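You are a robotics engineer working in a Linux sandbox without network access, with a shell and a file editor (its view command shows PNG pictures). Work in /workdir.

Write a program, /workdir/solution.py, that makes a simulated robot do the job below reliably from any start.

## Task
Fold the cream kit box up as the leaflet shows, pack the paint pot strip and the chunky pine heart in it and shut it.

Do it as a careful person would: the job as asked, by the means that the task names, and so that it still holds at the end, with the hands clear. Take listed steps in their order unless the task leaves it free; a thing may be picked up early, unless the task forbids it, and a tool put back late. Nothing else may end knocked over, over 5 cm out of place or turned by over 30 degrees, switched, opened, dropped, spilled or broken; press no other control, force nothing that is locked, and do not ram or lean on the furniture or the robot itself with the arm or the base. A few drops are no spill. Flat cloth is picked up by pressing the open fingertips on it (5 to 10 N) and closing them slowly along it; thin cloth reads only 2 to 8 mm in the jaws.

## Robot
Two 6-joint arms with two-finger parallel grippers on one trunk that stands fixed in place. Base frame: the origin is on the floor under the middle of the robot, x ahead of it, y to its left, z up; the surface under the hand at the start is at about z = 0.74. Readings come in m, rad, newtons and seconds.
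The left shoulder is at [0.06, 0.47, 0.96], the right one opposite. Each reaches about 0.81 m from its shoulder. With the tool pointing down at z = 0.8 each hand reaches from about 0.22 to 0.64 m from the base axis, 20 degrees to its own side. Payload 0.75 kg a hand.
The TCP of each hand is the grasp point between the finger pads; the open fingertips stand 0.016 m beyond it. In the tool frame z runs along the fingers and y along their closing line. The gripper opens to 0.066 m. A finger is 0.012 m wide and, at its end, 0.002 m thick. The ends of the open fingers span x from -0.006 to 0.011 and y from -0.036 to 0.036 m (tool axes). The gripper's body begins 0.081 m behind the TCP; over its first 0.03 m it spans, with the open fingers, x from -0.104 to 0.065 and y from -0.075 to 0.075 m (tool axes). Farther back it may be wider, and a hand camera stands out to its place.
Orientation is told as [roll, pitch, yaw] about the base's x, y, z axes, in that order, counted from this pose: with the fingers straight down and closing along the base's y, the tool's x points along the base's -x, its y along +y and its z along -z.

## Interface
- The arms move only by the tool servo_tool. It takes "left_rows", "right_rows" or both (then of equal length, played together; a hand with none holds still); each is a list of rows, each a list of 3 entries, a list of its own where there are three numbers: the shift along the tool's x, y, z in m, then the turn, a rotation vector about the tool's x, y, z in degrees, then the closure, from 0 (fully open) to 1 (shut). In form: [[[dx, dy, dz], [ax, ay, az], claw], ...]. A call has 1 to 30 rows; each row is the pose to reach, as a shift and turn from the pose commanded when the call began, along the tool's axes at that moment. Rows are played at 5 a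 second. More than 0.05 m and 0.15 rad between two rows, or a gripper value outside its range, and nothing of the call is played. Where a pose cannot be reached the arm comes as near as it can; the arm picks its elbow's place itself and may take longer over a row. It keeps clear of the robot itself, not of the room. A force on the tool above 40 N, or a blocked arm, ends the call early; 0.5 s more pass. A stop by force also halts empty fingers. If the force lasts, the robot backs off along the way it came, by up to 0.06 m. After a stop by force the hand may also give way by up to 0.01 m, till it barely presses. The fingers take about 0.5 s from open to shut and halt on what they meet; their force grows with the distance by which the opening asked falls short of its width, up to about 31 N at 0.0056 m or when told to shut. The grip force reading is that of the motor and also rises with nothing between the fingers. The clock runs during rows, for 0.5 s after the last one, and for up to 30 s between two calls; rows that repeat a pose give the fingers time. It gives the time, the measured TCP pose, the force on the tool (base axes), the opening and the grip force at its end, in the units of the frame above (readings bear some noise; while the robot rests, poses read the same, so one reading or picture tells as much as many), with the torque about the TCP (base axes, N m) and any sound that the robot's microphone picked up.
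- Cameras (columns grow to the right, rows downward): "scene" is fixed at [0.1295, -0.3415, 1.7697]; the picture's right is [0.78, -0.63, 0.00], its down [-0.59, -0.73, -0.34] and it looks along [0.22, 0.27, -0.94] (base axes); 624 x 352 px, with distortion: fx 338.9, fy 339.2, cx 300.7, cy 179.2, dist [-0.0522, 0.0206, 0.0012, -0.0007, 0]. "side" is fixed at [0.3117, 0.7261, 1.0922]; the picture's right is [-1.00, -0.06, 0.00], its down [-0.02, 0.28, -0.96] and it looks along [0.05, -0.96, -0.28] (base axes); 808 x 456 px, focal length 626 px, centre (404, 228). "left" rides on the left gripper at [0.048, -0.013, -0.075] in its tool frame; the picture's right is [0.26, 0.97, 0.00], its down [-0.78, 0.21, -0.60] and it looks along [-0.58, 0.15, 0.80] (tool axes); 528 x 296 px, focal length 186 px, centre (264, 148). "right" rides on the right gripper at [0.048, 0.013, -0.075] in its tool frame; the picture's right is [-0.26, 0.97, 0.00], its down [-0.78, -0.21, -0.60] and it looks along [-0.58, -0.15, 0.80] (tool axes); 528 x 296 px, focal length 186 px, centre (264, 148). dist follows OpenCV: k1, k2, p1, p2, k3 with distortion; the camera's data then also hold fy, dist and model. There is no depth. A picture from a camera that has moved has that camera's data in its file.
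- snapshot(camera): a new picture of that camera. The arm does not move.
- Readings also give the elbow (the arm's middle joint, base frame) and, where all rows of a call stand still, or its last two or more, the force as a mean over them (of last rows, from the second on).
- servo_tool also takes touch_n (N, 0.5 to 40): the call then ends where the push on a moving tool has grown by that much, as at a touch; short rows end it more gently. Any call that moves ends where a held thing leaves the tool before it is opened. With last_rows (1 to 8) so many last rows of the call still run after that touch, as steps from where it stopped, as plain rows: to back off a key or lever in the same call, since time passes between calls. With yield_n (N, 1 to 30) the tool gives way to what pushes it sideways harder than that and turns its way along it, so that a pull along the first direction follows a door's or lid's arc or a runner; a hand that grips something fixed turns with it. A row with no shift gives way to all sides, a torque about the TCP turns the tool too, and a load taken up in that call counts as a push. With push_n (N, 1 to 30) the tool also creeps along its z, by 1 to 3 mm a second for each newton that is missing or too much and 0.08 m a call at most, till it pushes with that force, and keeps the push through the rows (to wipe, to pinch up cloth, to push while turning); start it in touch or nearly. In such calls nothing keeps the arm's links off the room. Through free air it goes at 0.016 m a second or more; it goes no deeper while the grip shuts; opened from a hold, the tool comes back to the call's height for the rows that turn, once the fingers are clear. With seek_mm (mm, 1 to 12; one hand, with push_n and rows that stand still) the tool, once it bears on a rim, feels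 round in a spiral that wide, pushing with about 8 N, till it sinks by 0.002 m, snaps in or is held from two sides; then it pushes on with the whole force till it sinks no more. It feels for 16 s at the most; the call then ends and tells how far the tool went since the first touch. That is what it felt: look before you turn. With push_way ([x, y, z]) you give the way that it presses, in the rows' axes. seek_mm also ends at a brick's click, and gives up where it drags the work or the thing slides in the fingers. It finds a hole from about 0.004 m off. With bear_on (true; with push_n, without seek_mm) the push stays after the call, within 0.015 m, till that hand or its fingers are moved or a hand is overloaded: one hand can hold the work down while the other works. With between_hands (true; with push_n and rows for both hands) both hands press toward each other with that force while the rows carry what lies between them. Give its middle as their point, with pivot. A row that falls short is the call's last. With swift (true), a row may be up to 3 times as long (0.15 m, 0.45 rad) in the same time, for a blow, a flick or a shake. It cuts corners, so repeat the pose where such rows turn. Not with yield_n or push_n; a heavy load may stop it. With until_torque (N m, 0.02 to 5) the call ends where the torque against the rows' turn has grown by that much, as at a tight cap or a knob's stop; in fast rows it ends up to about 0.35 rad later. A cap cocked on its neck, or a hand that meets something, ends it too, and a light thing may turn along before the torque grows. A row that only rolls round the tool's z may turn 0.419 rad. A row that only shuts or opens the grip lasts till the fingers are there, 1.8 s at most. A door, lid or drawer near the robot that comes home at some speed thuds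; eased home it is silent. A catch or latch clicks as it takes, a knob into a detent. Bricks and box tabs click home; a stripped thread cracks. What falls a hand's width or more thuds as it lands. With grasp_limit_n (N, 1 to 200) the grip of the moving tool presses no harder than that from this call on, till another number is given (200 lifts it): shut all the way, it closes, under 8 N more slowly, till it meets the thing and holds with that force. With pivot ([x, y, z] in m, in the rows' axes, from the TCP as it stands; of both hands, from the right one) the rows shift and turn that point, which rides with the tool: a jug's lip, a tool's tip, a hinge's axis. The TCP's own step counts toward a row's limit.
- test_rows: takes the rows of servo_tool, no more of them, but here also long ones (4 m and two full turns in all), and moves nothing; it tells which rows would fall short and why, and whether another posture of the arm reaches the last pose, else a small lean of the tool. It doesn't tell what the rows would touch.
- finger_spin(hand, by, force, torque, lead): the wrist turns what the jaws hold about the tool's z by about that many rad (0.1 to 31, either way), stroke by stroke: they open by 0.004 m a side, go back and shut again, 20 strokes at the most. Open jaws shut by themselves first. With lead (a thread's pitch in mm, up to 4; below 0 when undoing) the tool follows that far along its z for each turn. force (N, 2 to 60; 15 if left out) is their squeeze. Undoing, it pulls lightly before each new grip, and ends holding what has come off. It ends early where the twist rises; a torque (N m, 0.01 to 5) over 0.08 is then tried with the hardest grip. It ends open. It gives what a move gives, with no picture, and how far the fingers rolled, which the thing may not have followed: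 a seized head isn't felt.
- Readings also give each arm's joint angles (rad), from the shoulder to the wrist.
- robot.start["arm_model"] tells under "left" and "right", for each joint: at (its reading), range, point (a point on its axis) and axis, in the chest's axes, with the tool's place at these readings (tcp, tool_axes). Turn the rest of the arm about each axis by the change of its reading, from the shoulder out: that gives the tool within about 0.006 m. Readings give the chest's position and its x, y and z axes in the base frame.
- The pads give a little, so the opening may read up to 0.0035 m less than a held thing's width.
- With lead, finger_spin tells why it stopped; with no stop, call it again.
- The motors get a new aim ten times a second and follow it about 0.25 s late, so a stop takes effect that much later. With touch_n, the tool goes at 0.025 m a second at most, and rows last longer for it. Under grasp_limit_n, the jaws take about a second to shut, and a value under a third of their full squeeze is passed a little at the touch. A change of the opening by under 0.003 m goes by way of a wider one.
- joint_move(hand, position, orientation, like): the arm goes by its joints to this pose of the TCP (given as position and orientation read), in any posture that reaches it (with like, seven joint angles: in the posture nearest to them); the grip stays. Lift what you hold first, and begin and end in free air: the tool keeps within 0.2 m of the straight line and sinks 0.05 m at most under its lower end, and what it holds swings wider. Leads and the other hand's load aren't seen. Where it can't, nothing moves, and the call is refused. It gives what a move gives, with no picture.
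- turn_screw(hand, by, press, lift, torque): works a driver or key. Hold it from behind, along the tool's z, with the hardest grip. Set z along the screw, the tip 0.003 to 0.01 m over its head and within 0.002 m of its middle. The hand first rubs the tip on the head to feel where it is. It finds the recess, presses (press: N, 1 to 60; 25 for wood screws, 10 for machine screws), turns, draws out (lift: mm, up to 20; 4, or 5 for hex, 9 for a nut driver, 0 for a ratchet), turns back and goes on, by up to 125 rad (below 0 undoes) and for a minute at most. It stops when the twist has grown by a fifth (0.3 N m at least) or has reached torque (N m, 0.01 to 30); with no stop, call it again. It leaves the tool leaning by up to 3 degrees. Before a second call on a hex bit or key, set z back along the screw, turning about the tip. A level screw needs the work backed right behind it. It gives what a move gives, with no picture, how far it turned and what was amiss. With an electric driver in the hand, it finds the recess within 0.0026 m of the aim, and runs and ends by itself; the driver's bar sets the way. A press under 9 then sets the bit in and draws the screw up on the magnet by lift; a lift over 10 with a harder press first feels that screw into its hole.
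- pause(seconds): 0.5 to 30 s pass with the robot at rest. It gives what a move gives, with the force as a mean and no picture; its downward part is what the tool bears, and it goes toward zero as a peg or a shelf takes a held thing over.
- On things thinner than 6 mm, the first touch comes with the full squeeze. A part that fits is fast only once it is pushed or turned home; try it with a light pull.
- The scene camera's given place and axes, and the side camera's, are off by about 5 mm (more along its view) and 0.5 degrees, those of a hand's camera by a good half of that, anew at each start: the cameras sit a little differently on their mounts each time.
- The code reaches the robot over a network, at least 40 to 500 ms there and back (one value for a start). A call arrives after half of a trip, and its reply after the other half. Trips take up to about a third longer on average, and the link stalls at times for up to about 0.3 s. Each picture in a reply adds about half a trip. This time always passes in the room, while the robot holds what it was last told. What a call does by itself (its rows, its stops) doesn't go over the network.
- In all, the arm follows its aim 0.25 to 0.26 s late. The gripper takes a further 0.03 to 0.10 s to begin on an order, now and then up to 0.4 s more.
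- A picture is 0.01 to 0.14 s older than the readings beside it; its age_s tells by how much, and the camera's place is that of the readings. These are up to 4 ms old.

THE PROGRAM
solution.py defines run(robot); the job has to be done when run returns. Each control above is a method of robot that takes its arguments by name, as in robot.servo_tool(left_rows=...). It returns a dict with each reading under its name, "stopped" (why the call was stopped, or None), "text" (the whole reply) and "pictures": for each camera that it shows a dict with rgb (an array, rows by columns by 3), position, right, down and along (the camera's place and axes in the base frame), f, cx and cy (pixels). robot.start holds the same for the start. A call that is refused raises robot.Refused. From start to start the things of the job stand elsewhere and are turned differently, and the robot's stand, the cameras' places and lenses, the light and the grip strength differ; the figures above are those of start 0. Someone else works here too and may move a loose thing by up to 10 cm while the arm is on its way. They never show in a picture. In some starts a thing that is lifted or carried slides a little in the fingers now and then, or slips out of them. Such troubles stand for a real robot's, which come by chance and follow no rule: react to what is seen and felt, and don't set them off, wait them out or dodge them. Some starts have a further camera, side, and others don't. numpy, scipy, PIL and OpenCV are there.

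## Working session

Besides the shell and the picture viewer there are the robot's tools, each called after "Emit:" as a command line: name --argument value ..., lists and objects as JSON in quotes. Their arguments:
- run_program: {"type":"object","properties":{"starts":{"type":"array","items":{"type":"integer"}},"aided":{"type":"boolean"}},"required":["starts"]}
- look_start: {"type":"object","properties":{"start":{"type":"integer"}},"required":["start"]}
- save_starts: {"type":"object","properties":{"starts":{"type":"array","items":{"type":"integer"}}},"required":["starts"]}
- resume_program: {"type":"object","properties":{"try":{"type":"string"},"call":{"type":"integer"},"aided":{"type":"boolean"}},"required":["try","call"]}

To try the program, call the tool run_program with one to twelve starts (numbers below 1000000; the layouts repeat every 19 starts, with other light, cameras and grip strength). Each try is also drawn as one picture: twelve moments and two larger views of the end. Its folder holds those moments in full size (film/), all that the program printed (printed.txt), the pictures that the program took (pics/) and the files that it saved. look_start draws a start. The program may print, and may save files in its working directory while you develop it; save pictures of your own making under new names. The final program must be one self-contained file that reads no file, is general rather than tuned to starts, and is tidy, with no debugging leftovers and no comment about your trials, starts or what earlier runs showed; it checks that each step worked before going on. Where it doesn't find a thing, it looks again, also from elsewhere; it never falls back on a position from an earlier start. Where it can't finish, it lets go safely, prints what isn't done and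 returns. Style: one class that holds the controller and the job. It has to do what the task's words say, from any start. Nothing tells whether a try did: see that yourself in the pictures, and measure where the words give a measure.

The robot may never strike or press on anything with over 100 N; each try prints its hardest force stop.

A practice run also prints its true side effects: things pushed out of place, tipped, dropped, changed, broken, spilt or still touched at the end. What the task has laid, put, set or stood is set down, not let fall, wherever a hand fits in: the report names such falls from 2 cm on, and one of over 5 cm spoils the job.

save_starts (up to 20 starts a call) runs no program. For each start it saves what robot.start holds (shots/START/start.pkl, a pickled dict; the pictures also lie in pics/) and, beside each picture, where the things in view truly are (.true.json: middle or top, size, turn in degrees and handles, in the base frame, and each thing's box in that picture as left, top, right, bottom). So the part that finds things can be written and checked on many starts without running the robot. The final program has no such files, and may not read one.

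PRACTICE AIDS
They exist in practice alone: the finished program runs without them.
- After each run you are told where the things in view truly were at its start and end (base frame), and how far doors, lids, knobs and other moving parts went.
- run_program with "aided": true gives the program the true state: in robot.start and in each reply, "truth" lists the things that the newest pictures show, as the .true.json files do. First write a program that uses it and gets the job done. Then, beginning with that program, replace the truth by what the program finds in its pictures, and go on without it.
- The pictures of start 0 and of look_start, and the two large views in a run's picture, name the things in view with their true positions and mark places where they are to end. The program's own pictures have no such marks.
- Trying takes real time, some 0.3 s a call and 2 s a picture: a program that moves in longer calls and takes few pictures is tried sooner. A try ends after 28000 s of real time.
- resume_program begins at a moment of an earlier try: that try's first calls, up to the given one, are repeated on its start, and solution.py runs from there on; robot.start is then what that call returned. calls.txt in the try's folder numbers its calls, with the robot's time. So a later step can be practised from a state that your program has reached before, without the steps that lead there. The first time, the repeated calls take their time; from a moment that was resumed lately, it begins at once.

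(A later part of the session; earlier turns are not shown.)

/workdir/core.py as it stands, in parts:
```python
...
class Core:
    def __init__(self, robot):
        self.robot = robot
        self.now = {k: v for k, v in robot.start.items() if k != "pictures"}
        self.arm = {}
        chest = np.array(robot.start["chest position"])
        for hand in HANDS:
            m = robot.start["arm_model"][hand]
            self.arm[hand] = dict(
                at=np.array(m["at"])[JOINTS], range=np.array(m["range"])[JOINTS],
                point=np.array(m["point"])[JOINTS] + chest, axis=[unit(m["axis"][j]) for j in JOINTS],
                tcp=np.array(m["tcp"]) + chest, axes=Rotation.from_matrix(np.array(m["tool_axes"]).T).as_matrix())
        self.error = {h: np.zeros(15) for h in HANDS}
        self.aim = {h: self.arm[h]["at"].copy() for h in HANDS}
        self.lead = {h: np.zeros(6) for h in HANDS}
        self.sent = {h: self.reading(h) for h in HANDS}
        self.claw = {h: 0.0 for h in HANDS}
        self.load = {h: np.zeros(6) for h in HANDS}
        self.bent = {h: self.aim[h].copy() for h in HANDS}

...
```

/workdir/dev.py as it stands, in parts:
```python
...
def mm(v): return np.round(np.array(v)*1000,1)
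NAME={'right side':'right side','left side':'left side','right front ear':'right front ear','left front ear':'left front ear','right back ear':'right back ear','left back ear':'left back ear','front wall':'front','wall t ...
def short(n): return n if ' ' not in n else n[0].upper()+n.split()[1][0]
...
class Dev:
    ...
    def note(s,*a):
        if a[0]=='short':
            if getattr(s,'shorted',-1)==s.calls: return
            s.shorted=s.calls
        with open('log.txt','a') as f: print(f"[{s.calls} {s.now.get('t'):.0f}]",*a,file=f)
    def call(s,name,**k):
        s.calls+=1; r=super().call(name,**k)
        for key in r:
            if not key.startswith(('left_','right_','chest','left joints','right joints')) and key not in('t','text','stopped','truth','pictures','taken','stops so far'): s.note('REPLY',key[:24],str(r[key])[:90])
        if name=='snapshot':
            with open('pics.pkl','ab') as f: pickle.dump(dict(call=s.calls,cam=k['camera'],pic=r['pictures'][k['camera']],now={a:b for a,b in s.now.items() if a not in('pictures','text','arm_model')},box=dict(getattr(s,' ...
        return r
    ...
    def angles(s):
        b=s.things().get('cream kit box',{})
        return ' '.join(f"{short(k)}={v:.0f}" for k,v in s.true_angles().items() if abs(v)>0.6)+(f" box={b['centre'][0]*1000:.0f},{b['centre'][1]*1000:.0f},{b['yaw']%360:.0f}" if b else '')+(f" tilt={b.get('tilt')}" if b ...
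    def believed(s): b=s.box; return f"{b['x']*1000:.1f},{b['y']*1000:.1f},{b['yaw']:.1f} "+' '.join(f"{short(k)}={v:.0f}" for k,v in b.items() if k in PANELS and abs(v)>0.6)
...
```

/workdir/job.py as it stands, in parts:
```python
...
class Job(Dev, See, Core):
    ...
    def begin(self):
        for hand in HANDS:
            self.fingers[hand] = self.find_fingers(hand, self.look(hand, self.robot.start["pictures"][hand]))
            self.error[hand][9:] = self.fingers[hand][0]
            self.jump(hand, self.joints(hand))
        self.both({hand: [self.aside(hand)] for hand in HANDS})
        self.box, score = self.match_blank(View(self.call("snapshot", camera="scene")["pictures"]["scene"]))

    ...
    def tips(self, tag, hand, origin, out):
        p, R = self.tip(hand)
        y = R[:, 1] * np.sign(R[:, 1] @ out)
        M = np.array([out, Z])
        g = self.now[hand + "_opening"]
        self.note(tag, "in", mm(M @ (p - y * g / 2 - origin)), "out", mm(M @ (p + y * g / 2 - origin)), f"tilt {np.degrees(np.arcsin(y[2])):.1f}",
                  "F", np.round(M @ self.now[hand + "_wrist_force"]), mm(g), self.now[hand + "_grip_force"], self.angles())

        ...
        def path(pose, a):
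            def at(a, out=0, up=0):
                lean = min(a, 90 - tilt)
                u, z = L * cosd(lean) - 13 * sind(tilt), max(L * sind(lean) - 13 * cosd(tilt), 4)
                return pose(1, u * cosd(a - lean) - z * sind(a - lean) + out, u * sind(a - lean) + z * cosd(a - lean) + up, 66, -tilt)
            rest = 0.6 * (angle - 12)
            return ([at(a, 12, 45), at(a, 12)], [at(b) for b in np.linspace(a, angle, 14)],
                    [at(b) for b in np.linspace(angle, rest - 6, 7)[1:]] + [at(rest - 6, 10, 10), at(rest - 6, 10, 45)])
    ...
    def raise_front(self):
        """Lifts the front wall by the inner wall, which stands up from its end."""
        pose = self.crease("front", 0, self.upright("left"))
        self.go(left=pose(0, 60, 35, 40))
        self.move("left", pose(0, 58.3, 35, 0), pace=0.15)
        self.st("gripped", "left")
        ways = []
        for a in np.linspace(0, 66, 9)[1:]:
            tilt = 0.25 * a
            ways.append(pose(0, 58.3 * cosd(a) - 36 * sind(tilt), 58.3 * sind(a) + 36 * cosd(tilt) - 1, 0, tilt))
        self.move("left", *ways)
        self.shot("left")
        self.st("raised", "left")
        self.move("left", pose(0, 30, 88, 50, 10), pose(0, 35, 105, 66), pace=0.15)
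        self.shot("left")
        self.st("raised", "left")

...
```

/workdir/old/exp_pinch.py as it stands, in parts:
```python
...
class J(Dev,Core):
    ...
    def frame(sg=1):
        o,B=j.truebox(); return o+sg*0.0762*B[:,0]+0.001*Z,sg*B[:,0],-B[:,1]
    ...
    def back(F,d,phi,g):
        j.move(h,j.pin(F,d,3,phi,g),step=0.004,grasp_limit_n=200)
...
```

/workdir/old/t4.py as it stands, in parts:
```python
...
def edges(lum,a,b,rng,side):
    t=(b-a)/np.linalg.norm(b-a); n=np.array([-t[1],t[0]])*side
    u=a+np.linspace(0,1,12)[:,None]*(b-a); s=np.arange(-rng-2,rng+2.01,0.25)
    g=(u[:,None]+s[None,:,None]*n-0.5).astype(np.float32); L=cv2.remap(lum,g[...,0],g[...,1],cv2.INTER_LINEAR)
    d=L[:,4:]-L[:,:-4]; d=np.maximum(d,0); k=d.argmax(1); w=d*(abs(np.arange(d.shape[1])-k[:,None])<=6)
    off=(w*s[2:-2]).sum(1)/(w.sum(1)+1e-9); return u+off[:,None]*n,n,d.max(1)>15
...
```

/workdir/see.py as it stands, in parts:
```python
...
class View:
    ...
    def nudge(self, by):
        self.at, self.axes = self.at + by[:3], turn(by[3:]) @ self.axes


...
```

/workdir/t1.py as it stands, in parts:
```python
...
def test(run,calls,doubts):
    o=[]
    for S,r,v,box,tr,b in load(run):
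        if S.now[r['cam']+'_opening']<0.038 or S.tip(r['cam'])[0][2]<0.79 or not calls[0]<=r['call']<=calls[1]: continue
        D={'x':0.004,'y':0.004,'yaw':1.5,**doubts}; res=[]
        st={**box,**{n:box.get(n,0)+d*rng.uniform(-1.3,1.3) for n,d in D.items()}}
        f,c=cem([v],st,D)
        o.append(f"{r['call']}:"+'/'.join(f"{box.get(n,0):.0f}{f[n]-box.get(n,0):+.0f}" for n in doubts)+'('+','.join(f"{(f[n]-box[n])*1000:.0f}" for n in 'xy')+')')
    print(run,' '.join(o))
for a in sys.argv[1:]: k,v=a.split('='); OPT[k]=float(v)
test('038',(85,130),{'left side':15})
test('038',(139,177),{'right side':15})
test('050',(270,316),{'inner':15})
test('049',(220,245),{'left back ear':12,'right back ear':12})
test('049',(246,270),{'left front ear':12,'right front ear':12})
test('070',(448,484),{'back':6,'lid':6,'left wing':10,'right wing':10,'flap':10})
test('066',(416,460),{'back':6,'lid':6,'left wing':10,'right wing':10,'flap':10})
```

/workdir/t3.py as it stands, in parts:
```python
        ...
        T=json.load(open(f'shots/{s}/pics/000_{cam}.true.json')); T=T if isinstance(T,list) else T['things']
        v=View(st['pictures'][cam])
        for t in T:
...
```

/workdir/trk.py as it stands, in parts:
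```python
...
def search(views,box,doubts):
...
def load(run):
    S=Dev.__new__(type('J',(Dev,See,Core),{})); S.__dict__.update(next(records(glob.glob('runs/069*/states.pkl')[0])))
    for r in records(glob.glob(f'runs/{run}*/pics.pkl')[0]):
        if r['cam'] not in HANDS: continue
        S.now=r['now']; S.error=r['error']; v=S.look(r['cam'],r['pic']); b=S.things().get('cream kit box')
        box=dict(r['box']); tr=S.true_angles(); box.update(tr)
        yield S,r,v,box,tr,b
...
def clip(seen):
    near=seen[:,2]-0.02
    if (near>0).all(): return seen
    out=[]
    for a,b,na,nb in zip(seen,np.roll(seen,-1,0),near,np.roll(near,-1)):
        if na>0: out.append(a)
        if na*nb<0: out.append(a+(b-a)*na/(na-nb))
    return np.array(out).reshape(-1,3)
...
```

View /workdir/v/a.png

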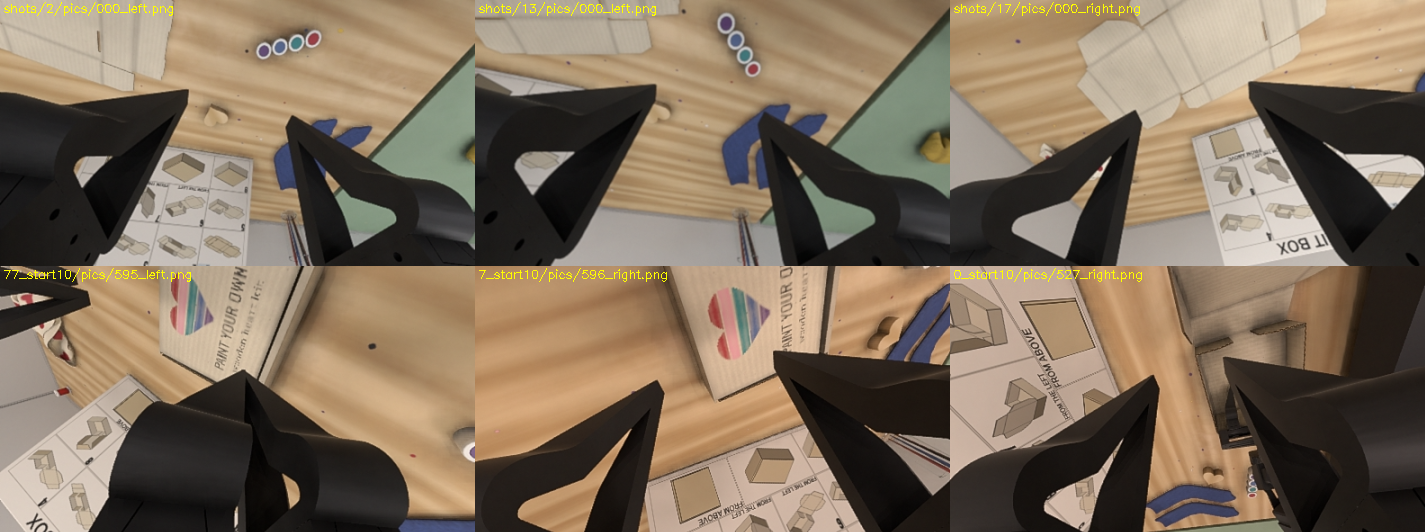

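```bash
mkdir -p /workdir/src; cd /workdir/src; cat > a_head.py <<'E'
"""Folds the cream kit box as its leaflet shows, packs the paint pot strip and the pine heart in it and shuts it."""
import re
from types import SimpleNamespace

import cv2
import numpy as np
from scipy.spatial.transform import Rotation

X, Y, Z = np.eye(3)
HANDS = ("left", "right")
SIDE = {"left": 1, "right": -1}
OTHER = {"left": "right", "right": "left"}
TABLE = 0.74
CARD = 0.002

JOINTS = [0, 1, 3, 4, 5, 6]
DOWN = np.diag([-1.0, 1.0, -1.0])
TIP = np.array([0.003, 0, 0.0175])
SLACK = np.zeros(6)
# Of each joint: its play, and how far it gives per N m under a load on the tool and under the arm's own weight.
PLAY = np.radians([0.14, 0.8, 0.48, 0.1, 0.22, 0.2])
GIVE = np.radians([0.85, 0.25, 0.22, 0.6, 0.4, 1.2])
SAG = np.radians(0.128)
# How far an arm's readings may be off: six joints, its stand, and the shift and turn of the camera on its mount.
DOUBT = np.r_[np.radians([1, 1, 1, 2, 3, 5]), [0.004] * 3, [0.003] * 3, [0.005] * 3]
# In the tool frame: an open finger's outline (up its ridge, across its end, down its pad) and the corners of the gripper's body.
FINGER = np.array([[12.27, 42.02, -4], [8.38, 32.78, 16], [-1.63, 32.64, 16], [-8.19, 34.28, -4]]) / 1000
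BODY = np.array([[x, y, z] for x in (-0.104, 0.065) for y in (-0.075, 0.075) for z in (-0.081, -0.111)])
# Poses that turn every joint while the camera sees the blank: spin, lean, pitch, x, y toward the own side, height.
SIGHTS = [(0, 0, -20, 0.30, 0, 0.16), (60, 20, 0, 0.34, 0.02, 0.12), (95, 0, 20, 0.38, 0.10, 0.10), (105, 25, 0, 0.35, 0.03, 0.11),
          (-60, 10, 0, 0.31, 0.12, 0.12), (-90, 30, -10, 0.33, 0, 0.09), (0, 30, 10, 0.33, 0, 0.09)]

# The blank in mm (x to the box's right, y toward its lid). Of each panel: its parent, a point of its crease, the way
# from the crease into the panel, and its outline (the right half of those in the middle).
MIDDLE = {
    "floor": (None, (0, 0), (0, 1), [(76.2, -80.6), (76.2, 80.6)]),
    "front": ("floor", (0, -80.6), (0, -1), [(76, -80.6), (76, -133)]),
    "ridge": ("front", (0, -133), (0, -1), [(76, -133), (73, -138.9)]),
    "inner": ("ridge", (0, -138.9), (0, -1), [(73.2, -138.9), (70.7, -191), (61, -191), (61, -193), (25, -193), (25, -191)]),
    "back": ("floor", (0, 80.6), (0, 1), [(76, 80.6), (76, 133.1)]),
    "lid": ("back", (0, 133.1), (0, 1), [(76, 133.1), (72, 138), (72, 279), (72, 286.2)]),
    "flap": ("lid", (0, 286.2), (0, 1), [(67.5, 286.2), (56.5, 330)])}
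PAIRED = {
    "side": ("floor", (76.2, 0), (1, 0), [(76.2, -77.4), (129, -77.4), (129, 77.4), (76.2, 77.4)]),
    "front ear": ("side", (103, -77.7), (0, -1), [(78, -77.7), (78, -136.1), (117.8, -136.1), (127.5, -116.6), (127.5, -77.7)]),
    "back ear": ("side", (103, 77.7), (0, 1), [(78, 77.7), (78, 136.1), (117.8, 136.1), (127.5, 116.6), (127.5, 77.7)]),
    "wing": ("lid", (72, 210), (1, 0), [(72, 138), (84, 141), (100, 156), (110.6, 173), (117.3, 189), (117.3, 262.3), (72, 279.4)])}
# From the crease to the free edge, of the panels that are picked up off the table.
LENGTH = {"left side": 52.8, "right side": 52.8, "inner": 52.1, "flap": 43.8}
# Where the box is worked on (x, y, yaw): within reach of both hands, off the robot's stand and the back of the table.
FAR_SIDE_PLACE = (0.335, -0.03, 180)
NEAR_SIDE_PLACE = (0.372, -0.03, 176)
WORK_PLACE = (0.348, -0.015, 180)


def sind(degrees):
    return np.sin(np.radians(degrees))


def cosd(degrees):
    return np.cos(np.radians(degrees))


def unit(v):
    return np.asarray(v, float) / np.linalg.norm(v)


def turn(w):
    """The rotation matrix of a rotation vector."""
    return cv2.Rodrigues(np.asarray(w, float))[0]


def about(axis, degrees):
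    return turn(unit(axis) * np.radians(degrees))


def rotvec(R):
    return Rotation.from_matrix(R).as_rotvec()


def facing(hand, spin=0, lean=0, pitch=0):
    """Tool axes: spun so that the camera is toward the other hand at 90, the wrist leaning to its own side and back."""
    return about(Y, -pitch) @ about(X, -SIDE[hand] * lean) @ about(Z, SIDE[hand] * spin) @ DOWN


def overbend(rest):
    """How far a hand has to bend a crease for it to spring back to this angle."""
    return 14 + rest / 0.6


def drawing():
    """Every panel of the blank in metres, with points along its edges and their outward normals."""
    listed = {name: (parent, at, way, half + [(-x, y) for x, y in half[::-1]], 1) for name, (parent, at, way, half) in MIDDLE.items()}
    for name, (parent, at, way, outline) in PAIRED.items():
        for side, sign in (("right", 1), ("left", -1)):
            listed[f"{side} {name}"] = parent if parent in MIDDLE else f"{side} {parent}", at, way, outline, sign
    panels = {}
    for name, (parent, at, way, outline, sign) in listed.items():
        corners = np.array([(sign * x, y, 0) for x, y in outline]) / 1000
        way = np.array([sign * way[0], way[1], 0.0])
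        winding = np.sign(cv2.contourArea(np.float32(corners[:, :2] * 1000), True))
        edge = [(a + unit(b - a) * t, winding * np.cross(unit(b - a), Z)) for a, b in zip(corners, np.roll(corners, -1, 0))
                for t in np.arange(0.003, np.linalg.norm(b - a) - 0.0025, 0.004)]
        panels[name] = SimpleNamespace(parent=parent, at=np.array([sign * at[0], at[1], 0]) / 1000, way=way, axis=np.cross(way, Z),
                                       corners=corners, points=np.array(edge)[:, 0], normals=np.array(edge)[:, 1])
    return panels


PANELS = drawing()


def frames(box):
    """The turn and shift that take each panel from the flat drawing to the base frame."""
    placed = {"floor": (turn(Z * np.radians(box["yaw"])), np.array([box["x"], box["y"], TABLE + CARD / 2]))}
    for name, panel in PANELS.items():
        if panel.parent:
            R, t = placed[panel.parent]
            folded = R @ turn(panel.axis * np.radians(box[name]))
            placed[name] = folded, t + (R - folded) @ panel.at
    return placed


def flat_blank(x, y, yaw):
    return {"x": x, "y": y, "yaw": yaw, **{name: 0.0 for name, panel in PANELS.items() if panel.parent}}


def blank_rim():
    """Points on the upper side of the flat blank's cut edges, and their outward normals."""
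    points, normals = [np.vstack([getattr(panel, key) for panel in PANELS.values()]) for key in ("points", "normals")]
    free = [all(cv2.pointPolygonTest(np.float32(panel.corners[:, :2]), (float(x), float(y)), False) < 0 for panel in PANELS.values())
            for x, y, _ in points + 0.004 * normals]
    return points[free] + Z * CARD / 2, normals[free]


RIM, RIM_NORMALS = blank_rim()


def view_of(picture):
    """A picture's colours as logarithms, with its lens and the place and axes of its camera."""
    axes = Rotation.from_matrix(np.array([picture["right"], picture["down"], picture["along"]]).T).as_matrix()
    return SimpleNamespace(lens=picture, log=np.log(picture["rgb"].astype(np.float32) + 8), at=np.array(picture["position"]), axes=axes)


def project(view, points, nudge=np.zeros(6)):
    """The pixels of these points, with the camera shifted and turned by the nudge."""
    seen = (points - view.at - nudge[:3]) @ (turn(nudge[3:]) @ view.axes)
    depth = np.where(seen[..., 2] > 0.01, seen[..., 2], 1e-4)
    x, y = np.clip(seen[..., 0] / depth, -2.5, 2.5), np.clip(seen[..., 1] / depth, -2.5, 2.5)
    lens = view.lens
    k1, k2, p1, p2, k3 = lens.get("dist", np.zeros(5))
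    r = x * x + y * y
    swell = 1 + r * (k1 + r * (k2 + r * k3))
    x, y = x * swell + 2 * p1 * x * y + p2 * (r + 2 * x * x), y * swell + p1 * (r + 2 * y * y) + 2 * p2 * x * y
    return np.stack([lens["cx"] + lens["f"] * x, lens["cy"] + lens.get("fy", lens["f"]) * y], -1) - 0.5


def sample(image, pixels, beyond=2):
    pixels = np.float32(pixels)
    return cv2.remap(image, pixels[..., 0], pixels[..., 1], cv2.INTER_LINEAR, borderValue=(beyond,) * 3)


def from_above(view, xs, ys, z):
    """The view's colours on a level grid at this height."""
    return sample(view.log, project(view, np.stack(np.broadcast_arrays(xs, ys[:, None], z), -1)))


def slopes_of(function, at, step):
    value = function(at)
    return value, np.array([function(at + by) - value for by in step * np.eye(len(at))]).T / step


E
cat > b_motion.py <<'E'
class BoxPacker:
    """Moves the two soft arms, follows the box and the things through the hands' cameras, and does the job.

    A way is (place between the fingertips, tool axes, closure, wrench that the tool exerts); what is None or left
    out stays as it is. A step that goes wrong raises RuntimeError and is taken up again after a new look.
    """

    def __init__(self, robot):
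        self.robot = robot
        self.now = dict(robot.start)
        self.arm = {}
        for hand in HANDS:
            model, chest = robot.start["arm_model"][hand], np.array(robot.start["chest position"])
            at = np.array(model["at"])[JOINTS]
            self.arm[hand] = SimpleNamespace(
                at=at, range=np.array(model["range"])[JOINTS], points=np.array(model["point"])[JOINTS] + chest,
                axes=[unit(model["axis"][joint]) for joint in JOINTS], tcp=np.array(model["tcp"]) + chest,
                tool=Rotation.from_matrix(np.array(model["tool_axes"]).T).as_matrix(), error=np.zeros(15), claw=0.0)
            self.rest(hand, self.reading(hand), at)
        self.box = None
        self.lays, self.sights = [], []
        self.things, self.held = {}, None
        self.clicked = False
        self.random = np.random.default_rng(0)

    # ---- The arms ----

    def chain(self, hand, q):
        """The tool's place and axes, and a point and the axis of each joint, at these joint angles."""
        arm = self.arm[hand]
        R, t, points, axes = np.eye(3), np.zeros(3), [], []
        for point, axis, angle in zip(arm.points, arm.axes, q - arm.at):
            points.append(R @ point + t)
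            axes.append(R @ axis)
            R = R @ turn(axis * angle)
            t = points[-1] - R @ point
        return R @ arm.tcp + t, R @ arm.tool, np.array(points), np.array(axes)

    def inverse(self, hand, p, R, q):
        """The joint angles near q that bring the tool to a pose, and by how much they miss it."""
        low, high = self.arm[hand].range.T
        for _ in range(40):
            at, tool, points, axes = self.chain(hand, q)
            miss = np.r_[p - at, 0.2 * rotvec(R @ tool.T)]
            if np.linalg.norm(miss) < 2e-5:
                break
            J = np.hstack([np.cross(axes, at - points), 0.2 * axes]).T
            step = np.linalg.solve(J.T @ J + 2e-5 * np.eye(6), J.T @ miss)
            q = np.clip(q + step * min(1, 0.3 / np.abs(step).max()), low + 0.02, high - 0.02)
        return q, np.linalg.norm(miss)

    def sag(self, hand, q):
        """How far the arm's own weight bends each joint."""
        p, R, points, axes = self.chain(hand, q)
        loads = [(1, 0.8, 0.3 * points[1] + 0.7 * points[2]), (2, 0.35, (points[2] + points[3]) / 2),
                 (3, 0.4, (points[3] + points[4]) / 2), (5, 0.67, p - 0.118 * R[:, 2])]
        return SAG * sum((np.arange(6) <= link) * (np.cross(at - points, -9.81 * kg * Z) * axes).sum(1) for link, kg, at in loads)

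    def reading(self, hand):
        return np.array(self.now[hand + "_position"]), Rotation.from_euler("xyz", self.now[hand + "_orientation"]).as_matrix() @ DOWN

    def joints(self, hand):
        return self.inverse(hand, *self.reading(hand), np.array(self.now[hand + "_joint angles"])[JOINTS])[0]

    def opening(self, hand):
        return 1000 * self.now[hand + "_opening"]

    def tip(self, hand, q=None):
        """The true place between the fingertips and the tool's axes, now or at these joint readings."""
        error = self.arm[hand].error
        p, R = self.chain(hand, (self.joints(hand) if q is None else q) + error[:6])[:2]
        return p + R @ TIP + error[6:9], R

    def aimed(self, hand):
        return self.tip(hand, self.arm[hand].aim)

    def solve(self, hand, p, R, q):
        error = self.arm[hand].error
        q, miss = self.inverse(hand, p - R @ TIP - error[6:9], R, q + error[:6])
        return q - error[:6], miss

    def stand_room(self, hand, q):
        """How far the gripper's body is from where the robot keeps it off its own stand."""
        p, R = self.chain(hand, q)[:2]
        corners = p + BODY @ R.T
        return np.maximum(corners[:, 0] - 0.18, corners[:, 2] - 0.88).min()

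    def posture(self, hand, ways):
        """The joint angles at the first of these poses from which the arm gets through all of them best, and the strain."""
        shoulder, (p, R) = self.arm[hand].points[0], ways[0][:2]
        waist = -SIDE[hand] * np.arctan2(p[1] - shoulder[1], p[0] - shoulder[0])
        found = []
        for roll in (-2, 0, 2):
            first, miss = self.solve(hand, p, R, np.array([waist, 0.4, 1.7, 0, 0.9, roll]))
            if any(abs(first - other).max() < 0.1 for other, _ in found):
                continue
            q, strain = first, 0.3 * abs(first[3]) + 0.1 * abs(first[5])
            for way in ways:
                last, (q, miss) = q, self.solve(hand, *way[:2], q)
                strain += 1000 * miss + 0.1 * abs(q - last).max() + 10 * max(abs(q[5]) - 2.9, 0) + 300 * max(-self.stand_room(hand, q), 0)
            found.append((first, strain))
        return min(found, key=lambda pair: pair[1])

    def route(self, hand, ways, step=0.03, swing=0.1, pace=0.34):
        """Rows (joint angles, closure, wrench) along straight legs, at most so far, so much turned and shut a row."""
        arm = self.arm[hand]
        q, claw, load = arm.aim, arm.claw, arm.load
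        p, R = self.aimed(hand)
        rows = []
        for way in ways:
            p1, R1, claw1, load1 = [old if new is None else new for new, old in zip((*way, None, None, None), (p, R, claw, load))]
            spin = rotvec(R.T @ R1)
            n = int(max(np.linalg.norm(p1 - p) / step, np.linalg.norm(spin) / swing, abs(claw1 - claw) / pace,
                        np.linalg.norm(load1 - load) / 8) + 0.999) or 1
            for t in np.arange(1, n + 1) / n:
                q, miss = self.solve(hand, p + (p1 - p) * t, R @ turn(spin * t), q)
                if miss > 0.006:
                    raise RuntimeError(f"a pose is out of the {hand} arm's reach")
                rows.append((q, claw + (claw1 - claw) * t, load + (load1 - load) * t))
            p, R, claw, load = np.array(p1), R1, claw1, load1
        if claw != arm.claw and len(rows) > 1:
            # The fingers answer sooner than the arm, so they are told one row later.
            claws = [arm.claw] + [row[1] for row in rows]
            rows = [(q, claw, load) for (q, _, load), claw in zip(rows + rows[-1:], claws)]
        return rows

    def headroom(self, hand):
        """The height at which a hand passes over its part of the box."""
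        if not self.box:
            return TABLE + 0.15
        placed = frames(self.box)
        corners = np.vstack([PANELS[name].corners @ R.T + t for name, (R, t) in placed.items()])
        R, t = placed["floor"]
        own = (corners - t) @ R[:, 1] * SIDE[hand] < 0.085
        return max(TABLE + 0.09, corners[own, 2].max() + 0.035)

    def travel(self, hand, ways):
        """Rows that take a hand up, across by its joints and down to the first of the poses, in a posture fit for all."""
        (goal, axes, claw), (p, R), low = ways[0][:3], self.aimed(hand), self.headroom(hand)
        rows = self.route(hand, [(np.r_[p[:2], max(p[2], low)], R, None, SLACK)], 0.04)
        over = np.r_[goal[:2], max(goal[2], low)]
        start, (end, miss) = rows[-1][0], self.solve(hand, over, axes, self.posture(hand, ways)[0])
        if miss > 0.02:
            raise RuntimeError(f"a place is out of the {hand} arm's reach")
        n = int(max(np.linalg.norm(over - p) / 0.04, abs(end - start).max() / 0.13, 2)) + 1
        for t in np.arange(1, n + 1) / n:
            q = start + (end - start) * t
            at, tool = self.tip(hand, q)
            if at[2] < low:
                q = self.solve(hand, np.r_[at[:2], low], tool, q)[0]
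            rows.append((q, self.arm[hand].claw + (claw - self.arm[hand].claw) * t, SLACK))
        n = int((over[2] - goal[2]) / 0.025) + 1
        for t in np.arange(1, n + 1) / n:
            rows.append((self.solve(hand, over + (goal - over) * t, axes, rows[-1][0])[0], claw, SLACK))
        return rows

    def command(self, hand, q, claw, load):
        """The pose to ask for, so that the soft arm gets to q and pushes with the wrench there."""
        arm = self.arm[hand]
        p, R, points, axes = self.chain(hand, q)
        bent = q + GIVE * (np.hstack([np.cross(axes, p + R @ TIP - points), axes]) @ load)
        arm.lead = np.clip(arm.lead + 4 * (bent - arm.bent), -PLAY, PLAY)
        arm.aim, arm.bent, arm.claw, arm.load = q, bent, claw, load
        return (*self.chain(hand, bent + arm.lead - self.sag(hand, q))[:2], claw)

    def rest(self, hand, pose, q):
        arm = self.arm[hand]
        arm.sent, arm.aim, arm.bent, arm.lead, arm.load = pose, q, q, np.zeros(6), SLACK

    def call(self, name, **arguments):
        try:
            reply = getattr(self.robot, name)(**arguments)
        except self.robot.Refused as refusal:
            raise RuntimeError(f"{name} was refused: {refusal}")
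        self.now.update(reply)
        self.clicked |= "click" in str(reply.get("heard"))
        return reply

    def play(self, routes, **options):
        """Plays the rows of one hand or of both together, in as many calls as they need."""
        last = {hand: (*self.arm[hand].sent, self.arm[hand].claw) for hand in routes}
        steps = [{hand: self.command(hand, *rows[min(i, len(rows) - 1)]) for hand, rows in routes.items()}
                 for i in range(max(map(len, routes.values())))]
        while steps:
            sent, call = [], {}
            while steps and len(sent) < 30:
                legs = {hand: (steps[0][hand][0] - p, rotvec(R.T @ steps[0][hand][1])) for hand, (p, R, _) in last.items()}
                parts = int(max(max(np.linalg.norm(shift) / 0.049, np.linalg.norm(spin) / 0.148) for shift, spin in legs.values())) + 1
                last = steps.pop(0) if parts == 1 else {
                    hand: (p + legs[hand][0] / parts, R @ turn(legs[hand][1] / parts), claw + (steps[0][hand][2] - claw) / parts)
                    for hand, (p, R, claw) in last.items()}
                sent.append(last)
            for hand in routes:
                p0, R0 = self.arm[hand].sent
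                call[hand + "_rows"] = [[(R0.T @ (p - p0)).tolist(), np.degrees(rotvec(R0.T @ R)).tolist(), float(np.clip(claw, 0, 1))]
                                        for p, R, claw in [step[hand] for step in sent]]
            reply = self.call("servo_tool", **call, **options)
            for hand in routes:
                self.arm[hand].sent = self.reading(hand) if reply["stopped"] else last[hand][:2]
            row = re.search(r"stopped in row (\d+)", reply["text"])
            if row and "held thing" in reply["text"] and not self.held:
                steps = sent[int(row[1]) - 1:] + steps
                last = {hand: (*self.reading(hand), steps[0][hand][2]) for hand in routes}
            elif reply["stopped"]:
                for hand in routes:
                    self.rest(hand, self.reading(hand), self.joints(hand))
                raise RuntimeError(f"the arm was stopped: {reply['stopped']}")
            elif any("out of reach" in key for key in reply):
                for hand in routes:
                    self.settle(hand)
                raise RuntimeError("the arm fell short of a pose")

    def settle(self, hand):
        """Tells the arm to stay where it is, so that the commanded pose is known."""
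        q = self.joints(hand)
        p, R = self.chain(hand, q - self.sag(hand, q))[:2]
        self.rest(hand, (p, R), q)
        self.call("joint_move", hand=hand, position=p.tolist(), like=np.insert(q, 2, 0).tolist(),
                  orientation=Rotation.from_matrix(R @ DOWN).as_euler("xyz").tolist())

    def move(self, hand, *ways, step=0.03, swing=0.1, pace=0.34, **options):
        self.play({hand: self.route(hand, ways, step, swing, pace)}, **options)

    def go(self, hand, *ways):
        self.play({hand: self.travel(hand, ways)})

    def aside(self, *hands):
        self.play({hand: self.travel(hand, [(np.array([0.3, 0.4 * SIDE[hand], 0.98]), facing(hand, 20), 0)]) for hand in hands})

    def press(self, hand, force):
        """From just above a surface, presses on it with this force and no more."""
        p, R = self.aimed(hand)
        self.move(hand, (p, R, None, np.r_[-4 * Z, 0, 0, 0]))
        p[2] = self.tip(hand)[0][2]
        self.move(hand, (p, R, None, np.r_[-force * Z, 0, 0, 0]))

    def hold_down(self, hand, at, R, claw, force):
        """Sets both fingertips on the card and presses."""
        at = at + Z * 0.005 * abs(R[2, 0])
        self.go(hand, (at + 0.03 * Z, R, claw))
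        self.move(hand, (at,), step=0.008)
        self.press(hand, force)

    def let_up(self, hand, by=0.04):
        p = self.aimed(hand)[0]
        self.move(hand, (p + 0.002 * Z, None, None, SLACK), (p + 0.012 * Z,), (p + by * Z,))

E
cat > c_see.py <<'E'
    # ---- The cameras, and the errors of the arms ----

    def camera(self, hand, q, error):
        p, R = self.chain(hand, q + error[:6])[:2]
        at, axes = self.arm[hand].mount
        return p + error[6:9] + R @ (at + error[9:12]), R @ turn(error[12:]) @ axes

    def snapshot(self, camera):
        return view_of(self.call("snapshot", camera=camera)["pictures"][camera])

    def look(self, hand):
        view = self.snapshot(hand)
        view.q = self.joints(hand)
        view.at, view.axes = self.camera(hand, view.q, self.arm[hand].error)
        return view

    def vantage(self, hand, target, R, distance):
        """The way from which a hand's camera has the target in the part of its picture that the fingers leave free."""
        return target + R @ (TIP - self.arm[hand].mount[0] - distance * np.array([-0.3, 0, 0.95])), R, 0

    def find_fingers(self, hand):
        """Finds how the camera sits on its mount from where the open fingers show in its picture."""
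        arm, view, (p, R) = self.arm[hand], view_of(self.robot.start["pictures"][hand]), self.reading(hand)
        arm.mount = view.at, view.axes = R.T @ (view.at - p), R.T @ view.axes
        grey, by, prior = view.lens["rgb"].astype(np.float32).mean(2), np.zeros(6), np.diag(1 / DOUBT[9:] ** 2)
        ends = np.array([finger[k:k + 2] for finger in (FINGER, FINGER[::-1] * [1, -1, 1]) for k in range(3)])
        points = (ends[:, :1] + np.linspace(0.15, 0.85, 10)[:, None] * (ends[:, 1:] - ends[:, :1])).reshape(-1, 3)
        for reach in (16, 10, 6, 3, 2, 2):
            along = np.repeat(project(view, ends[:, 1], by) - project(view, ends[:, 0], by), 10, 0)
            across = along[:, ::-1] * [-1, 1] / np.linalg.norm(along, axis=1, keepdims=True)
            at, steps = project(view, points, by), np.arange(-reach - 2, reach + 2.01, 0.25)
            across *= np.sign(across[15] @ (at[15] - at[5] / 2 - at[25] / 2))
            line = sample(grey, at[:, None] + steps[:, None] * across[:, None], 0)
            rise = np.maximum(line[:, 4:] - line[:, :-4], 0) * (line[:, :-4] < 90)
            rise *= abs(np.arange(rise.shape[1]) - rise.argmax(1)[:, None]) <= 6
            pixels = at + across * (rise @ steps[2:-2] / (rise.sum(1) + 1e-9))[:, None]
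            for _ in range(3):
                miss, slopes = slopes_of(lambda by: ((project(view, points, by) - pixels) * across).sum(1), by, 1e-5)
                weighted = slopes * ((rise.max(1) > 15) / (0.4 + (miss / max(0.8, reach / 3)) ** 2))[:, None]
                by = by - np.linalg.solve(weighted.T @ slopes + prior, weighted.T @ miss + prior @ by)
        arm.error[9:] = by
        arm.fingers = by, np.linalg.cholesky(weighted.T @ slopes + prior).T

    def match_blank(self, view, near=None, within=0.07):
        """Lays the flat drawing over the table as the view shows it; gives the best place, or None."""
        cell = 0.004
        xs, ys = np.arange(-0.1, 1.0, cell), np.arange(-0.9, 0.7, cell)
        colour = from_above(view, xs, ys, TABLE)
        pale, lit = colour[..., 2] - colour[..., 0], colour.mean(-1) > np.log(80)
        ahead = np.outer(abs(ys + 0.1) < 0.5, abs(xs - 0.4) < 0.2)
        if (lit & ahead).sum() < 500:
            return None
        wood = np.percentile(pale[lit & ahead], 20)
        card = np.float32(np.where(lit, np.clip((pale - wood - 0.17) / 0.1, -1, 1), 0))
        best, most = None, 0.08
        for yaw in near["yaw"] + np.arange(-10, 11, 2.0) if near else np.arange(0, 360, 3.0):
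            shape = np.zeros((185, 185), np.uint8)
            for panel in PANELS.values():
                cv2.fillPoly(shape, [np.int32(16 * (92 + panel.corners @ about(Z, yaw)[:2].T / cell))], 1, shift=4)
            shape = np.float32(cv2.morphologyEx(shape, cv2.MORPH_CLOSE, np.ones((3, 3))))
            rim = shape - cv2.blur(shape, (9, 9))
            score = cv2.filter2D(card, -1, rim / abs(rim).sum(), borderType=cv2.BORDER_CONSTANT)
            score *= np.hypot(xs - near["x"], ys[:, None] - near["y"]) < within if near else ahead
            row, column = np.unravel_index(score.argmax(), score.shape)
            if score.max() > most:
                best, most = flat_blank(xs[column], ys[row], yaw), score.max()
        return best

    def find_rim(self, view, reach):
        """Looks across the blank's rim, up to so many pixels off, for the step from card to wood.

        Gives the points found, their pixels, the ways across, and how many points could have been found."""
        R, t = frames(self.box)["floor"]
        at, ahead, out = [project(view, (RIM + 0.001 * way) @ R.T + t) for way in (0, np.cross(Z, RIM_NORMALS), RIM_NORMALS)]
        along = (ahead - at) / (np.linalg.norm(ahead - at, axis=1, keepdims=True) + 1e-9)
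        across = along[:, ::-1] * [-1, 1]
        across *= np.sign(((out - at) * across).sum(1, keepdims=True))
        steps = np.arange(-reach - 3, reach + 3.01, 0.5)
        line = np.mean([sample(view.log, at[:, None] + steps[:, None] * across[:, None] + k * along[:, None]) for k in (-1.2, 0, 1.2)], 0)
        sums = np.cumsum(np.pad(line, ((0, 0), (1, 0), (0, 0))), 1)
        drop = (2 * sums[:, 4:-4] - sums[:, :-8] - sums[:, 8:]) / 4
        steps = steps[3:-4] + 0.25
        dark = cv2.blur(np.float32(line.mean(-1) < np.log(70)), (15, 1))[:, 3:-4] > 0.25
        strength = np.where(dark, 0, drop[..., 2] - drop[..., 0])
        best = np.clip(strength.argmax(1), 1, len(steps) - 2)
        a, b, c = [strength[np.arange(len(at)), best + k] for k in (-1, 0, 1)]
        offset = steps[best] + 0.25 * np.clip((a - c) / np.minimum(a - 2 * b + c, -1e-6), -2, 2)
        good = (b > 0.07) & (abs(offset) < reach)
        return RIM[good] @ R.T + t, (at + offset[:, None] * across)[good], across[good], (~dark[:, len(steps) // 2]).sum()

    def sight(self, hand):
        """Finds the flat blank in a hand's picture and keeps where that puts the camera, as seen from the blank."""
        view = self.look(hand)
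        seen = self.match_blank(view, self.box)
        if not seen:
            return False
        (R, t), (seen_axes, seen_at) = frames(self.box)["floor"], frames(seen)["floor"]
        view.at, view.axes = R @ seen_axes.T @ (view.at - seen_at) + t, R @ seen_axes.T @ view.axes
        for reach in (12, 8, 5, 3, 2):
            points, pixels, across, expected = self.find_rim(view, reach)
            if len(points) < 30:
                return False
            for _ in range(4):
                miss, slopes = slopes_of(lambda by: ((project(view, points, by) - pixels) * across).sum(1), np.zeros(6), 1e-5)
                weighted = slopes / (1 + (miss / max(0.4, reach / 5)) ** 2)[:, None]
                by = -np.linalg.solve(weighted.T @ slopes + reach * np.diag([3e3] * 3 + [1e2] * 3), weighted.T @ miss)
                view.at, view.axes = view.at + by[:3], turn(by[3:]) @ view.axes
        if (abs(miss) < 1).sum() < 0.6 * expected:
            return False
        spread = np.linalg.inv(weighted.T @ slopes + np.eye(6)) + np.diag([0.0003] * 3 + [0.001] * 3) ** 2
        weight = np.linalg.cholesky(np.linalg.inv(spread)).T
        self.sights.append((hand, len(self.lays) - 1, view.q, R.T @ (view.at - t), R.T @ view.axes, weight))
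        return True

    def calibrate(self):
        """Fits the errors of both arms and the places where the blank lay to all sights; tells how badly each sight fits."""
        def misses(guess):
            errors = dict(zip(HANDS, guess[:30].reshape(2, 15) * DOUBT))
            out = [guess[:30]] + [self.arm[hand].fingers[1] @ (errors[hand][9:] - self.arm[hand].fingers[0]) for hand in HANDS]
            for hand, lay, q, at, axes, weight in self.sights:
                x, y, yaw = guess[30:].reshape(-1, 3)[lay]
                (p, lens), R = self.camera(hand, q, errors[hand]), about(Z, yaw)
                out.append(weight @ np.r_[p - [x / 100, y / 100, TABLE + CARD / 2] - R @ at, rotvec(lens @ (R @ axes).T)])
            return np.concatenate(out)

        guess = np.concatenate([self.arm[hand].error / DOUBT for hand in HANDS] + [np.multiply(lay, [100, 100, 1]) for lay in self.lays])
        for limit in (1e3, 1e3, 6, 3, 3):
            miss, slopes = slopes_of(misses, guess, 1e-4)
            weighted = slopes / (1 + (miss / limit) ** 2)[:, None]
            guess -= np.linalg.solve(weighted.T @ slopes + 1e-6 * np.eye(len(guess)), weighted.T @ miss)
        for hand, error in zip(HANDS, guess[:30].reshape(2, 15) * DOUBT):
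            self.arm[hand].error = error
        self.lays = list(guess[30:].reshape(-1, 3) / [100, 100, 1])
        self.box = flat_blank(*self.lays[-1])
        return np.sqrt((misses(guess)[42:].reshape(-1, 6) ** 2).mean(1))

    def study(self, poses, higher):
        """Looks at the flat blank from these poses of each hand, to learn where it lies and how far the readings are off."""
        before = self.lays, self.sights, [self.arm[hand].error for hand in HANDS]
        self.lays, self.sights = self.lays + [(self.box["x"], self.box["y"], self.box["yaw"])], list(self.sights)
        for hand, y in (("right", self.box["y"] - 0.06), ("left", max(self.box["y"] + 0.1, 0.02))):
            self.aside(OTHER[hand])
            for spin, lean, pitch, x, out, z in poses:
                way = np.array([x, y + SIDE[hand] * out, TABLE + z + higher]), facing(hand, spin, lean, pitch), 0
                if self.posture(hand, [way])[1] < 1:
                    self.go(hand, way)
                    self.sight(hand)
        fits = self.calibrate()
        good = [sight[0] for sight, fit in zip(self.sights, fits) if fit < 5 and sight[1] == len(self.lays) - 1]
        if min(map(good.count, HANDS)) < len(poses) // 2 or (fits > 8).sum() > 1:
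            self.lays, self.sights, (self.arm["left"].error, self.arm["right"].error) = before
            raise RuntimeError("the looks at the blank don't agree")

    # ---- Following the box ----

    def render(self, view, placed):
        """Paints the box as a hand's view would show it: 1 on card, 2 on its edges."""
        image, shapes = np.zeros(view.log.shape[:2], np.uint8), []
        for name, (R, t) in placed.items():
            seen = (PANELS[name].corners @ R.T + t - view.at) @ view.axes
            middle, depth = (seen.max(0) + seen.min(0)) / 2, seen[:, 2] - 0.02
            if depth.min() < 0:
                cut = []
                for a, b, da, db in zip(seen, np.roll(seen, -1, 0), depth, np.roll(depth, -1)):
                    cut += [a] * int(da > 0) + [a + (b - a) * da / (da - db + 1e-12)] * int(da * db < 0)
                seen = np.array(cut)
            if len(seen):
                pixels = seen[:, :2] / seen[:, 2:] * view.lens["f"] + [view.lens["cx"] - 0.5, view.lens["cy"] - 0.5]
                shapes.append((9 if name == "floor" else middle @ middle, [np.int32(16 * pixels)]))
        for _, shape in sorted(shapes, key=lambda pair: -pair[0]):
            cv2.fillPoly(image, shape, 1, shift=4)
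            cv2.polylines(image, shape, True, 2, shift=4)
        return image

    def weigh(self, view, box):
        """Gives each pixel its evidence for showing card, and for showing an edge; the dark grippers tell nothing."""
        log = cv2.GaussianBlur(view.log, (0, 0), 0.7)
        light, pale = log.mean(2), log[..., 2] - log[..., 0]
        on = (self.render(view, frames(box)) == 1) & (light > np.log(80))
        if on.sum() < 200:
            view.card = view.edge = np.zeros_like(light)
            return
        dark = light < np.percentile(light[on], 70) - 1.05
        seen = cv2.dilate(cv2.morphologyEx(np.uint8(dark), cv2.MORPH_OPEN, np.ones((7, 7))), np.ones((7, 7))) == 0
        hue = pale - 0.18 * light
        hue -= np.median(hue[on])
        view.card = np.float32(np.clip(np.minimum(hue + 0.13, 0.1 - hue) / 0.05, -1, 1) * ~dark * seen)
        steep = sum(weight * cv2.Sobel(image, -1, k, 1 - k) ** 2 for image, weight in ((light, 1), (pale, 2)) for k in (0, 1)) / 64
        steep = cv2.GaussianBlur(steep / (steep + 0.05 ** 2), (0, 0), 1)
        view.edge = np.float32(6 * (steep - cv2.GaussianBlur(steep, (0, 0), 6)) * seen - view.card / 2)

    def track(self, views, doubts):
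        """Searches the named measures of the box, each doubted by so much, for the painting that fits the views best."""
        keys, scale, n = list(doubts), np.array(list(doubts.values())), len(doubts)

        def state(guess):
            return {**self.box, **{key: self.box[key] + by for key, by in zip(keys, guess * scale)}}

        def merit(guess):
            placed, total = frames(state(guess)), -40 * guess @ guess
            for view in views:
                image = self.render(view, placed)
                total += cv2.mean(view.card, image)[0] * cv2.countNonZero(image) + view.edge[image == 2].sum()
            return total

        def scan(guess):
            for i in np.flatnonzero(scale > 4):
                tries = [guess] + [guess + np.eye(n)[i] * (by - guess[i]) for by in np.arange(-3, 3, 2 / scale[i])]
                guess = max(tries, key=merit)
            return guess

        best = np.zeros(n)
        for width, crowd in ((1, 20), (0.3, 8)):
            for view in views:
                self.weigh(view, state(best))
            middle, spread = scan(best), width ** 2 * np.eye(n)
            best = middle
            for generation in range(7):
                tries = self.random.multivariate_normal(middle, spread, n * (crowd if generation < 2 else 8))
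                fittest = np.array(sorted(tries, key=merit)[-2 * n:])
                middle, spread = fittest.mean(0), 0.3 * spread + 0.7 * (fittest - middle).T @ (fittest - middle) / len(fittest)
            best = max((middle, best), key=merit)
        self.box = state(best)

    def check(self, *hands, moved=0.004, **angles):
        """Looks with these hands where the box is and how the named panels stand (with _ for a space in a name)."""
        doubts = {"x": moved, "y": moved, "yaw": 200 * moved, **{name.replace("_", " "): by for name, by in angles.items()}}
        self.track([self.look(hand) for hand in hands], doubts)

E
cat > ../dv.py <<'E'
import pickle, numpy as np, os, glob, sys, time, traceback
from sol import *
import sol
np.set_printoptions(suppress=True,linewidth=200)
def mm(v): return np.round(np.array(v)*1000,1)
NAME={'right side':'right side','left side':'left side','right front ear':'right front ear','left front ear':'left front ear','right back ear':'right back ear','left back ear':'left back ear','front wall':'front','wall top':'ridge','inner wall':'inner','back wall':'back','lid':'lid','right lid wing':'right wing','left lid wing':'left wing','lid flap':'flap'}
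def short(n): return n if ' ' not in n else n[0].upper()+n.split()[1][0]
def records(path):
    with open(path,'rb') as f:
        while True:
            try: yield pickle.load(f)
            except EOFError: return
def rundir(run): return glob.glob(f'/workdir/runs/{int(run):03d}_*')[0]
class Dev(BoxPacker):
    calls=0; quiet=False
    def note(s,*a):
        if s.quiet: return
        with open('log.txt','a') as f: print(f"[{s.calls} {s.now.get('t'):.0f}]",*a,file=f)
    def call(s,name,**k):
        s.calls+=1
        try: r=super().call(name,**k)
        except RuntimeError as e: s.note('REFUSED',str(e)[:200]); raise
        for key in r:
            if not key.startswith(('left_','right_','chest','left joints','right joints')) and key not in('t','text','stopped','truth','pictures','taken','stops so far'): s.note('REPLY',key[:30],str(r[key])[:70],s.where())
        if name=='snapshot':
            with open('pics.pkl','ab') as f: pickle.dump(dict(call=s.calls,cam=k['camera'],pic=r['pictures'][k['camera']],state=s.dump(),where=s.where()),f)
        return r
    def where(s):
        fs=[f for f in traceback.extract_stack() if f.filename.endswith('sol.py') and f.name not in('call','play','move','snapshot','look','run','go')]
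        return '>'.join(f.name for f in fs[-3:])+(f':{fs[-1].lineno}' if fs else '')
    def truth(s): return {t['name'].replace('cream kit box ',''):t for t in s.now.get('truth',[])}
    def true_angles(s): t=s.truth(); return {v:t[k]['now'] for k,v in NAME.items() if k in t}
    def angles(s):
        b=s.truth().get('cream kit box',{})
        return ' '.join(f"{short(k)}={v:.0f}" for k,v in s.true_angles().items() if abs(v)>0.6)+(f" box={b['centre'][0]*1000:.0f},{b['centre'][1]*1000:.0f},{b['yaw']%360:.0f}" if b else '')+(f" tilt={b.get('tilt')}" if b.get('tilt') else '')
    def off(s):
        b=s.truth().get('cream kit box')
        return np.round([1000*(s.box['x']-b['centre'][0]),1000*(s.box['y']-b['centre'][1]),(s.box['yaw']-b['yaw']+180)%360-180]).astype(int) if b else None
    def track(s,views,doubts):
        prior=dict(s.box); t0=time.process_time(); r=super().track(views,doubts); t=s.true_angles()
        with open('tracks.pkl','ab') as f: pickle.dump(dict(call=s.calls,views=[dict(lens=v.lens,at=v.at,axes=v.axes) for v in views],doubts=doubts,prior=prior,box=dict(s.box),true=t,tbox=s.truth().get('cream kit box'),where=s.where()),f)
        s.note('see',s.where().split('>check')[0].split('>')[-1],f"{s.box['x']*1000:.0f},{s.box['y']*1000:.0f},{s.box['yaw']:.0f}",'off',s.off(),' '.join(f"{short(k)}={s.box[k]:.0f}/{t.get(k,np.nan):.0f}" for k in PANELS if k in doubts or (k in t and abs(t[k]-s.box[k])>5)),r if r is not None else '')
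        return r
    def calibrate(s):
        f=super().calibrate(); s.note('cal',' '.join(f"{x[0][0]}{v:.1f}" for x,v in zip(s.sights,f)),'off',s.off())
        for h in HANDS: s.note(' ',h[0],np.round(s.arm[h].error*np.r_[[57.3]*6,[1000]*6,[57.3]*3],1).tolist())
        return f
    def shot(s,*cams):
        for c in cams: s.call('snapshot',camera=c)
    def stat(s,tag,hand):
        p,R=s.tip(hand); a,Ra=s.aimed(hand); B,o=frames(s.box)['floor']; o=o-0.001*Z
        s.note(tag,hand[0],'tip',mm(B.T@(p-o)),'lag',mm(B.T@(p-a)),'F',np.round(B.T@s.now[hand+'_wrist_force']),'op',mm(s.now[hand+'_opening']),s.now[hand+'_grip_force'],s.angles())
    def dump(s):
        d={k:v for k,v in s.__dict__.items() if k not in('robot','views') and not callable(v)}; d['now']={k:v for k,v in s.now.items() if k not in('pictures','text','arm_model')}
        return d
    def play(s,routes,**k):
        with open('states.pkl','ab') as f: pickle.dump(s.dump(),f)
        try: return super().play(routes,**k)
        except RuntimeError as e: s.note('TROUBLE',str(e)[:90],s.where()); raise
        finally:
            if s.box:
                for h in routes:
                    p,R=s.tip(h); a=s.aimed(h)[0]; B,o=frames(s.box)['floor']
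                    with open('moves.txt','a') as f: print(s.calls,s.where().split('>')[-1],h[0],mm(B.T@(p-o+0.001*Z)),'lag',mm(B.T@(p-a)),'F',np.round(B.T@s.now[h+'_wrist_force']),'op',mm(s.now[h+'_opening']),s.now[h+'_grip_force'],'|',s.angles(),file=f)
    @classmethod
    def restore(cls,robot,run,call):
        s=cls.__new__(cls); s.__dict__.update([d for d in records(rundir(run)+'/states.pkl') if d.get('calls',0)==call][0])
        s.robot=robot; s.now.update(robot.start); return s
def offline(rec):
    s=Dev.__new__(Dev); s.__dict__.update(rec['state']); s.quiet=True; v=view_of(rec['pic'])
    if rec['cam'] in HANDS: v.q=s.joints(rec['cam']); v.at,v.axes=s.camera(rec['cam'],v.q,s.arm[rec['cam']].error)
    return s,v
E
cat > ../build.sh <<'E'
#!/bin/bash
cd /workdir; cat src/[a-z]_*.py > sol.py; python3 -c "import sol" && wc -l sol.py
E
chmod +x ../build.sh; ../build.sh
cat > ../solution.py <<'E'
import sys; sys.path.insert(0,'/workdir')
from dv import *
def run(robot):
    s=Dev(robot); t0=time.time()
    for h in HANDS: s.find_fingers(h); s.settle(h)
    s.aside(*HANDS)
    s.box=s.match_blank(s.snapshot('scene')); s.note('scene',s.off(),t0)
    try: s.study(SIGHTS[:5],0.04)
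    except RuntimeError as e: s.note('FAIL',e)
    for x,y,p in ((0.33,0.15,0),(0.48,0.12,15),(0.62,0.12,30)):
        s.go('left',s.vantage('left',np.array([x,y,TABLE]),facing('left',0,5,p),0.32)); s.look('left')
    for n in ('paint pot strip','chunky pine heart'):
        t=s.truth().get(n)
        if t:
            c=np.array(t['centre']); a=np.degrees(np.arctan2(c[1]-.47,c[0]-.06))
            try: s.go('left',s.vantage('left',c,about(Z,a)@facing('left',0,0,20 if c[0]>.42 else 0),0.2)); s.look('left')
            except RuntimeError as e: s.note('FAIL',e)
    s.note('end',time.time(),time.time()-t0,time.process_time())
E
```

```text
647 sol.py
```

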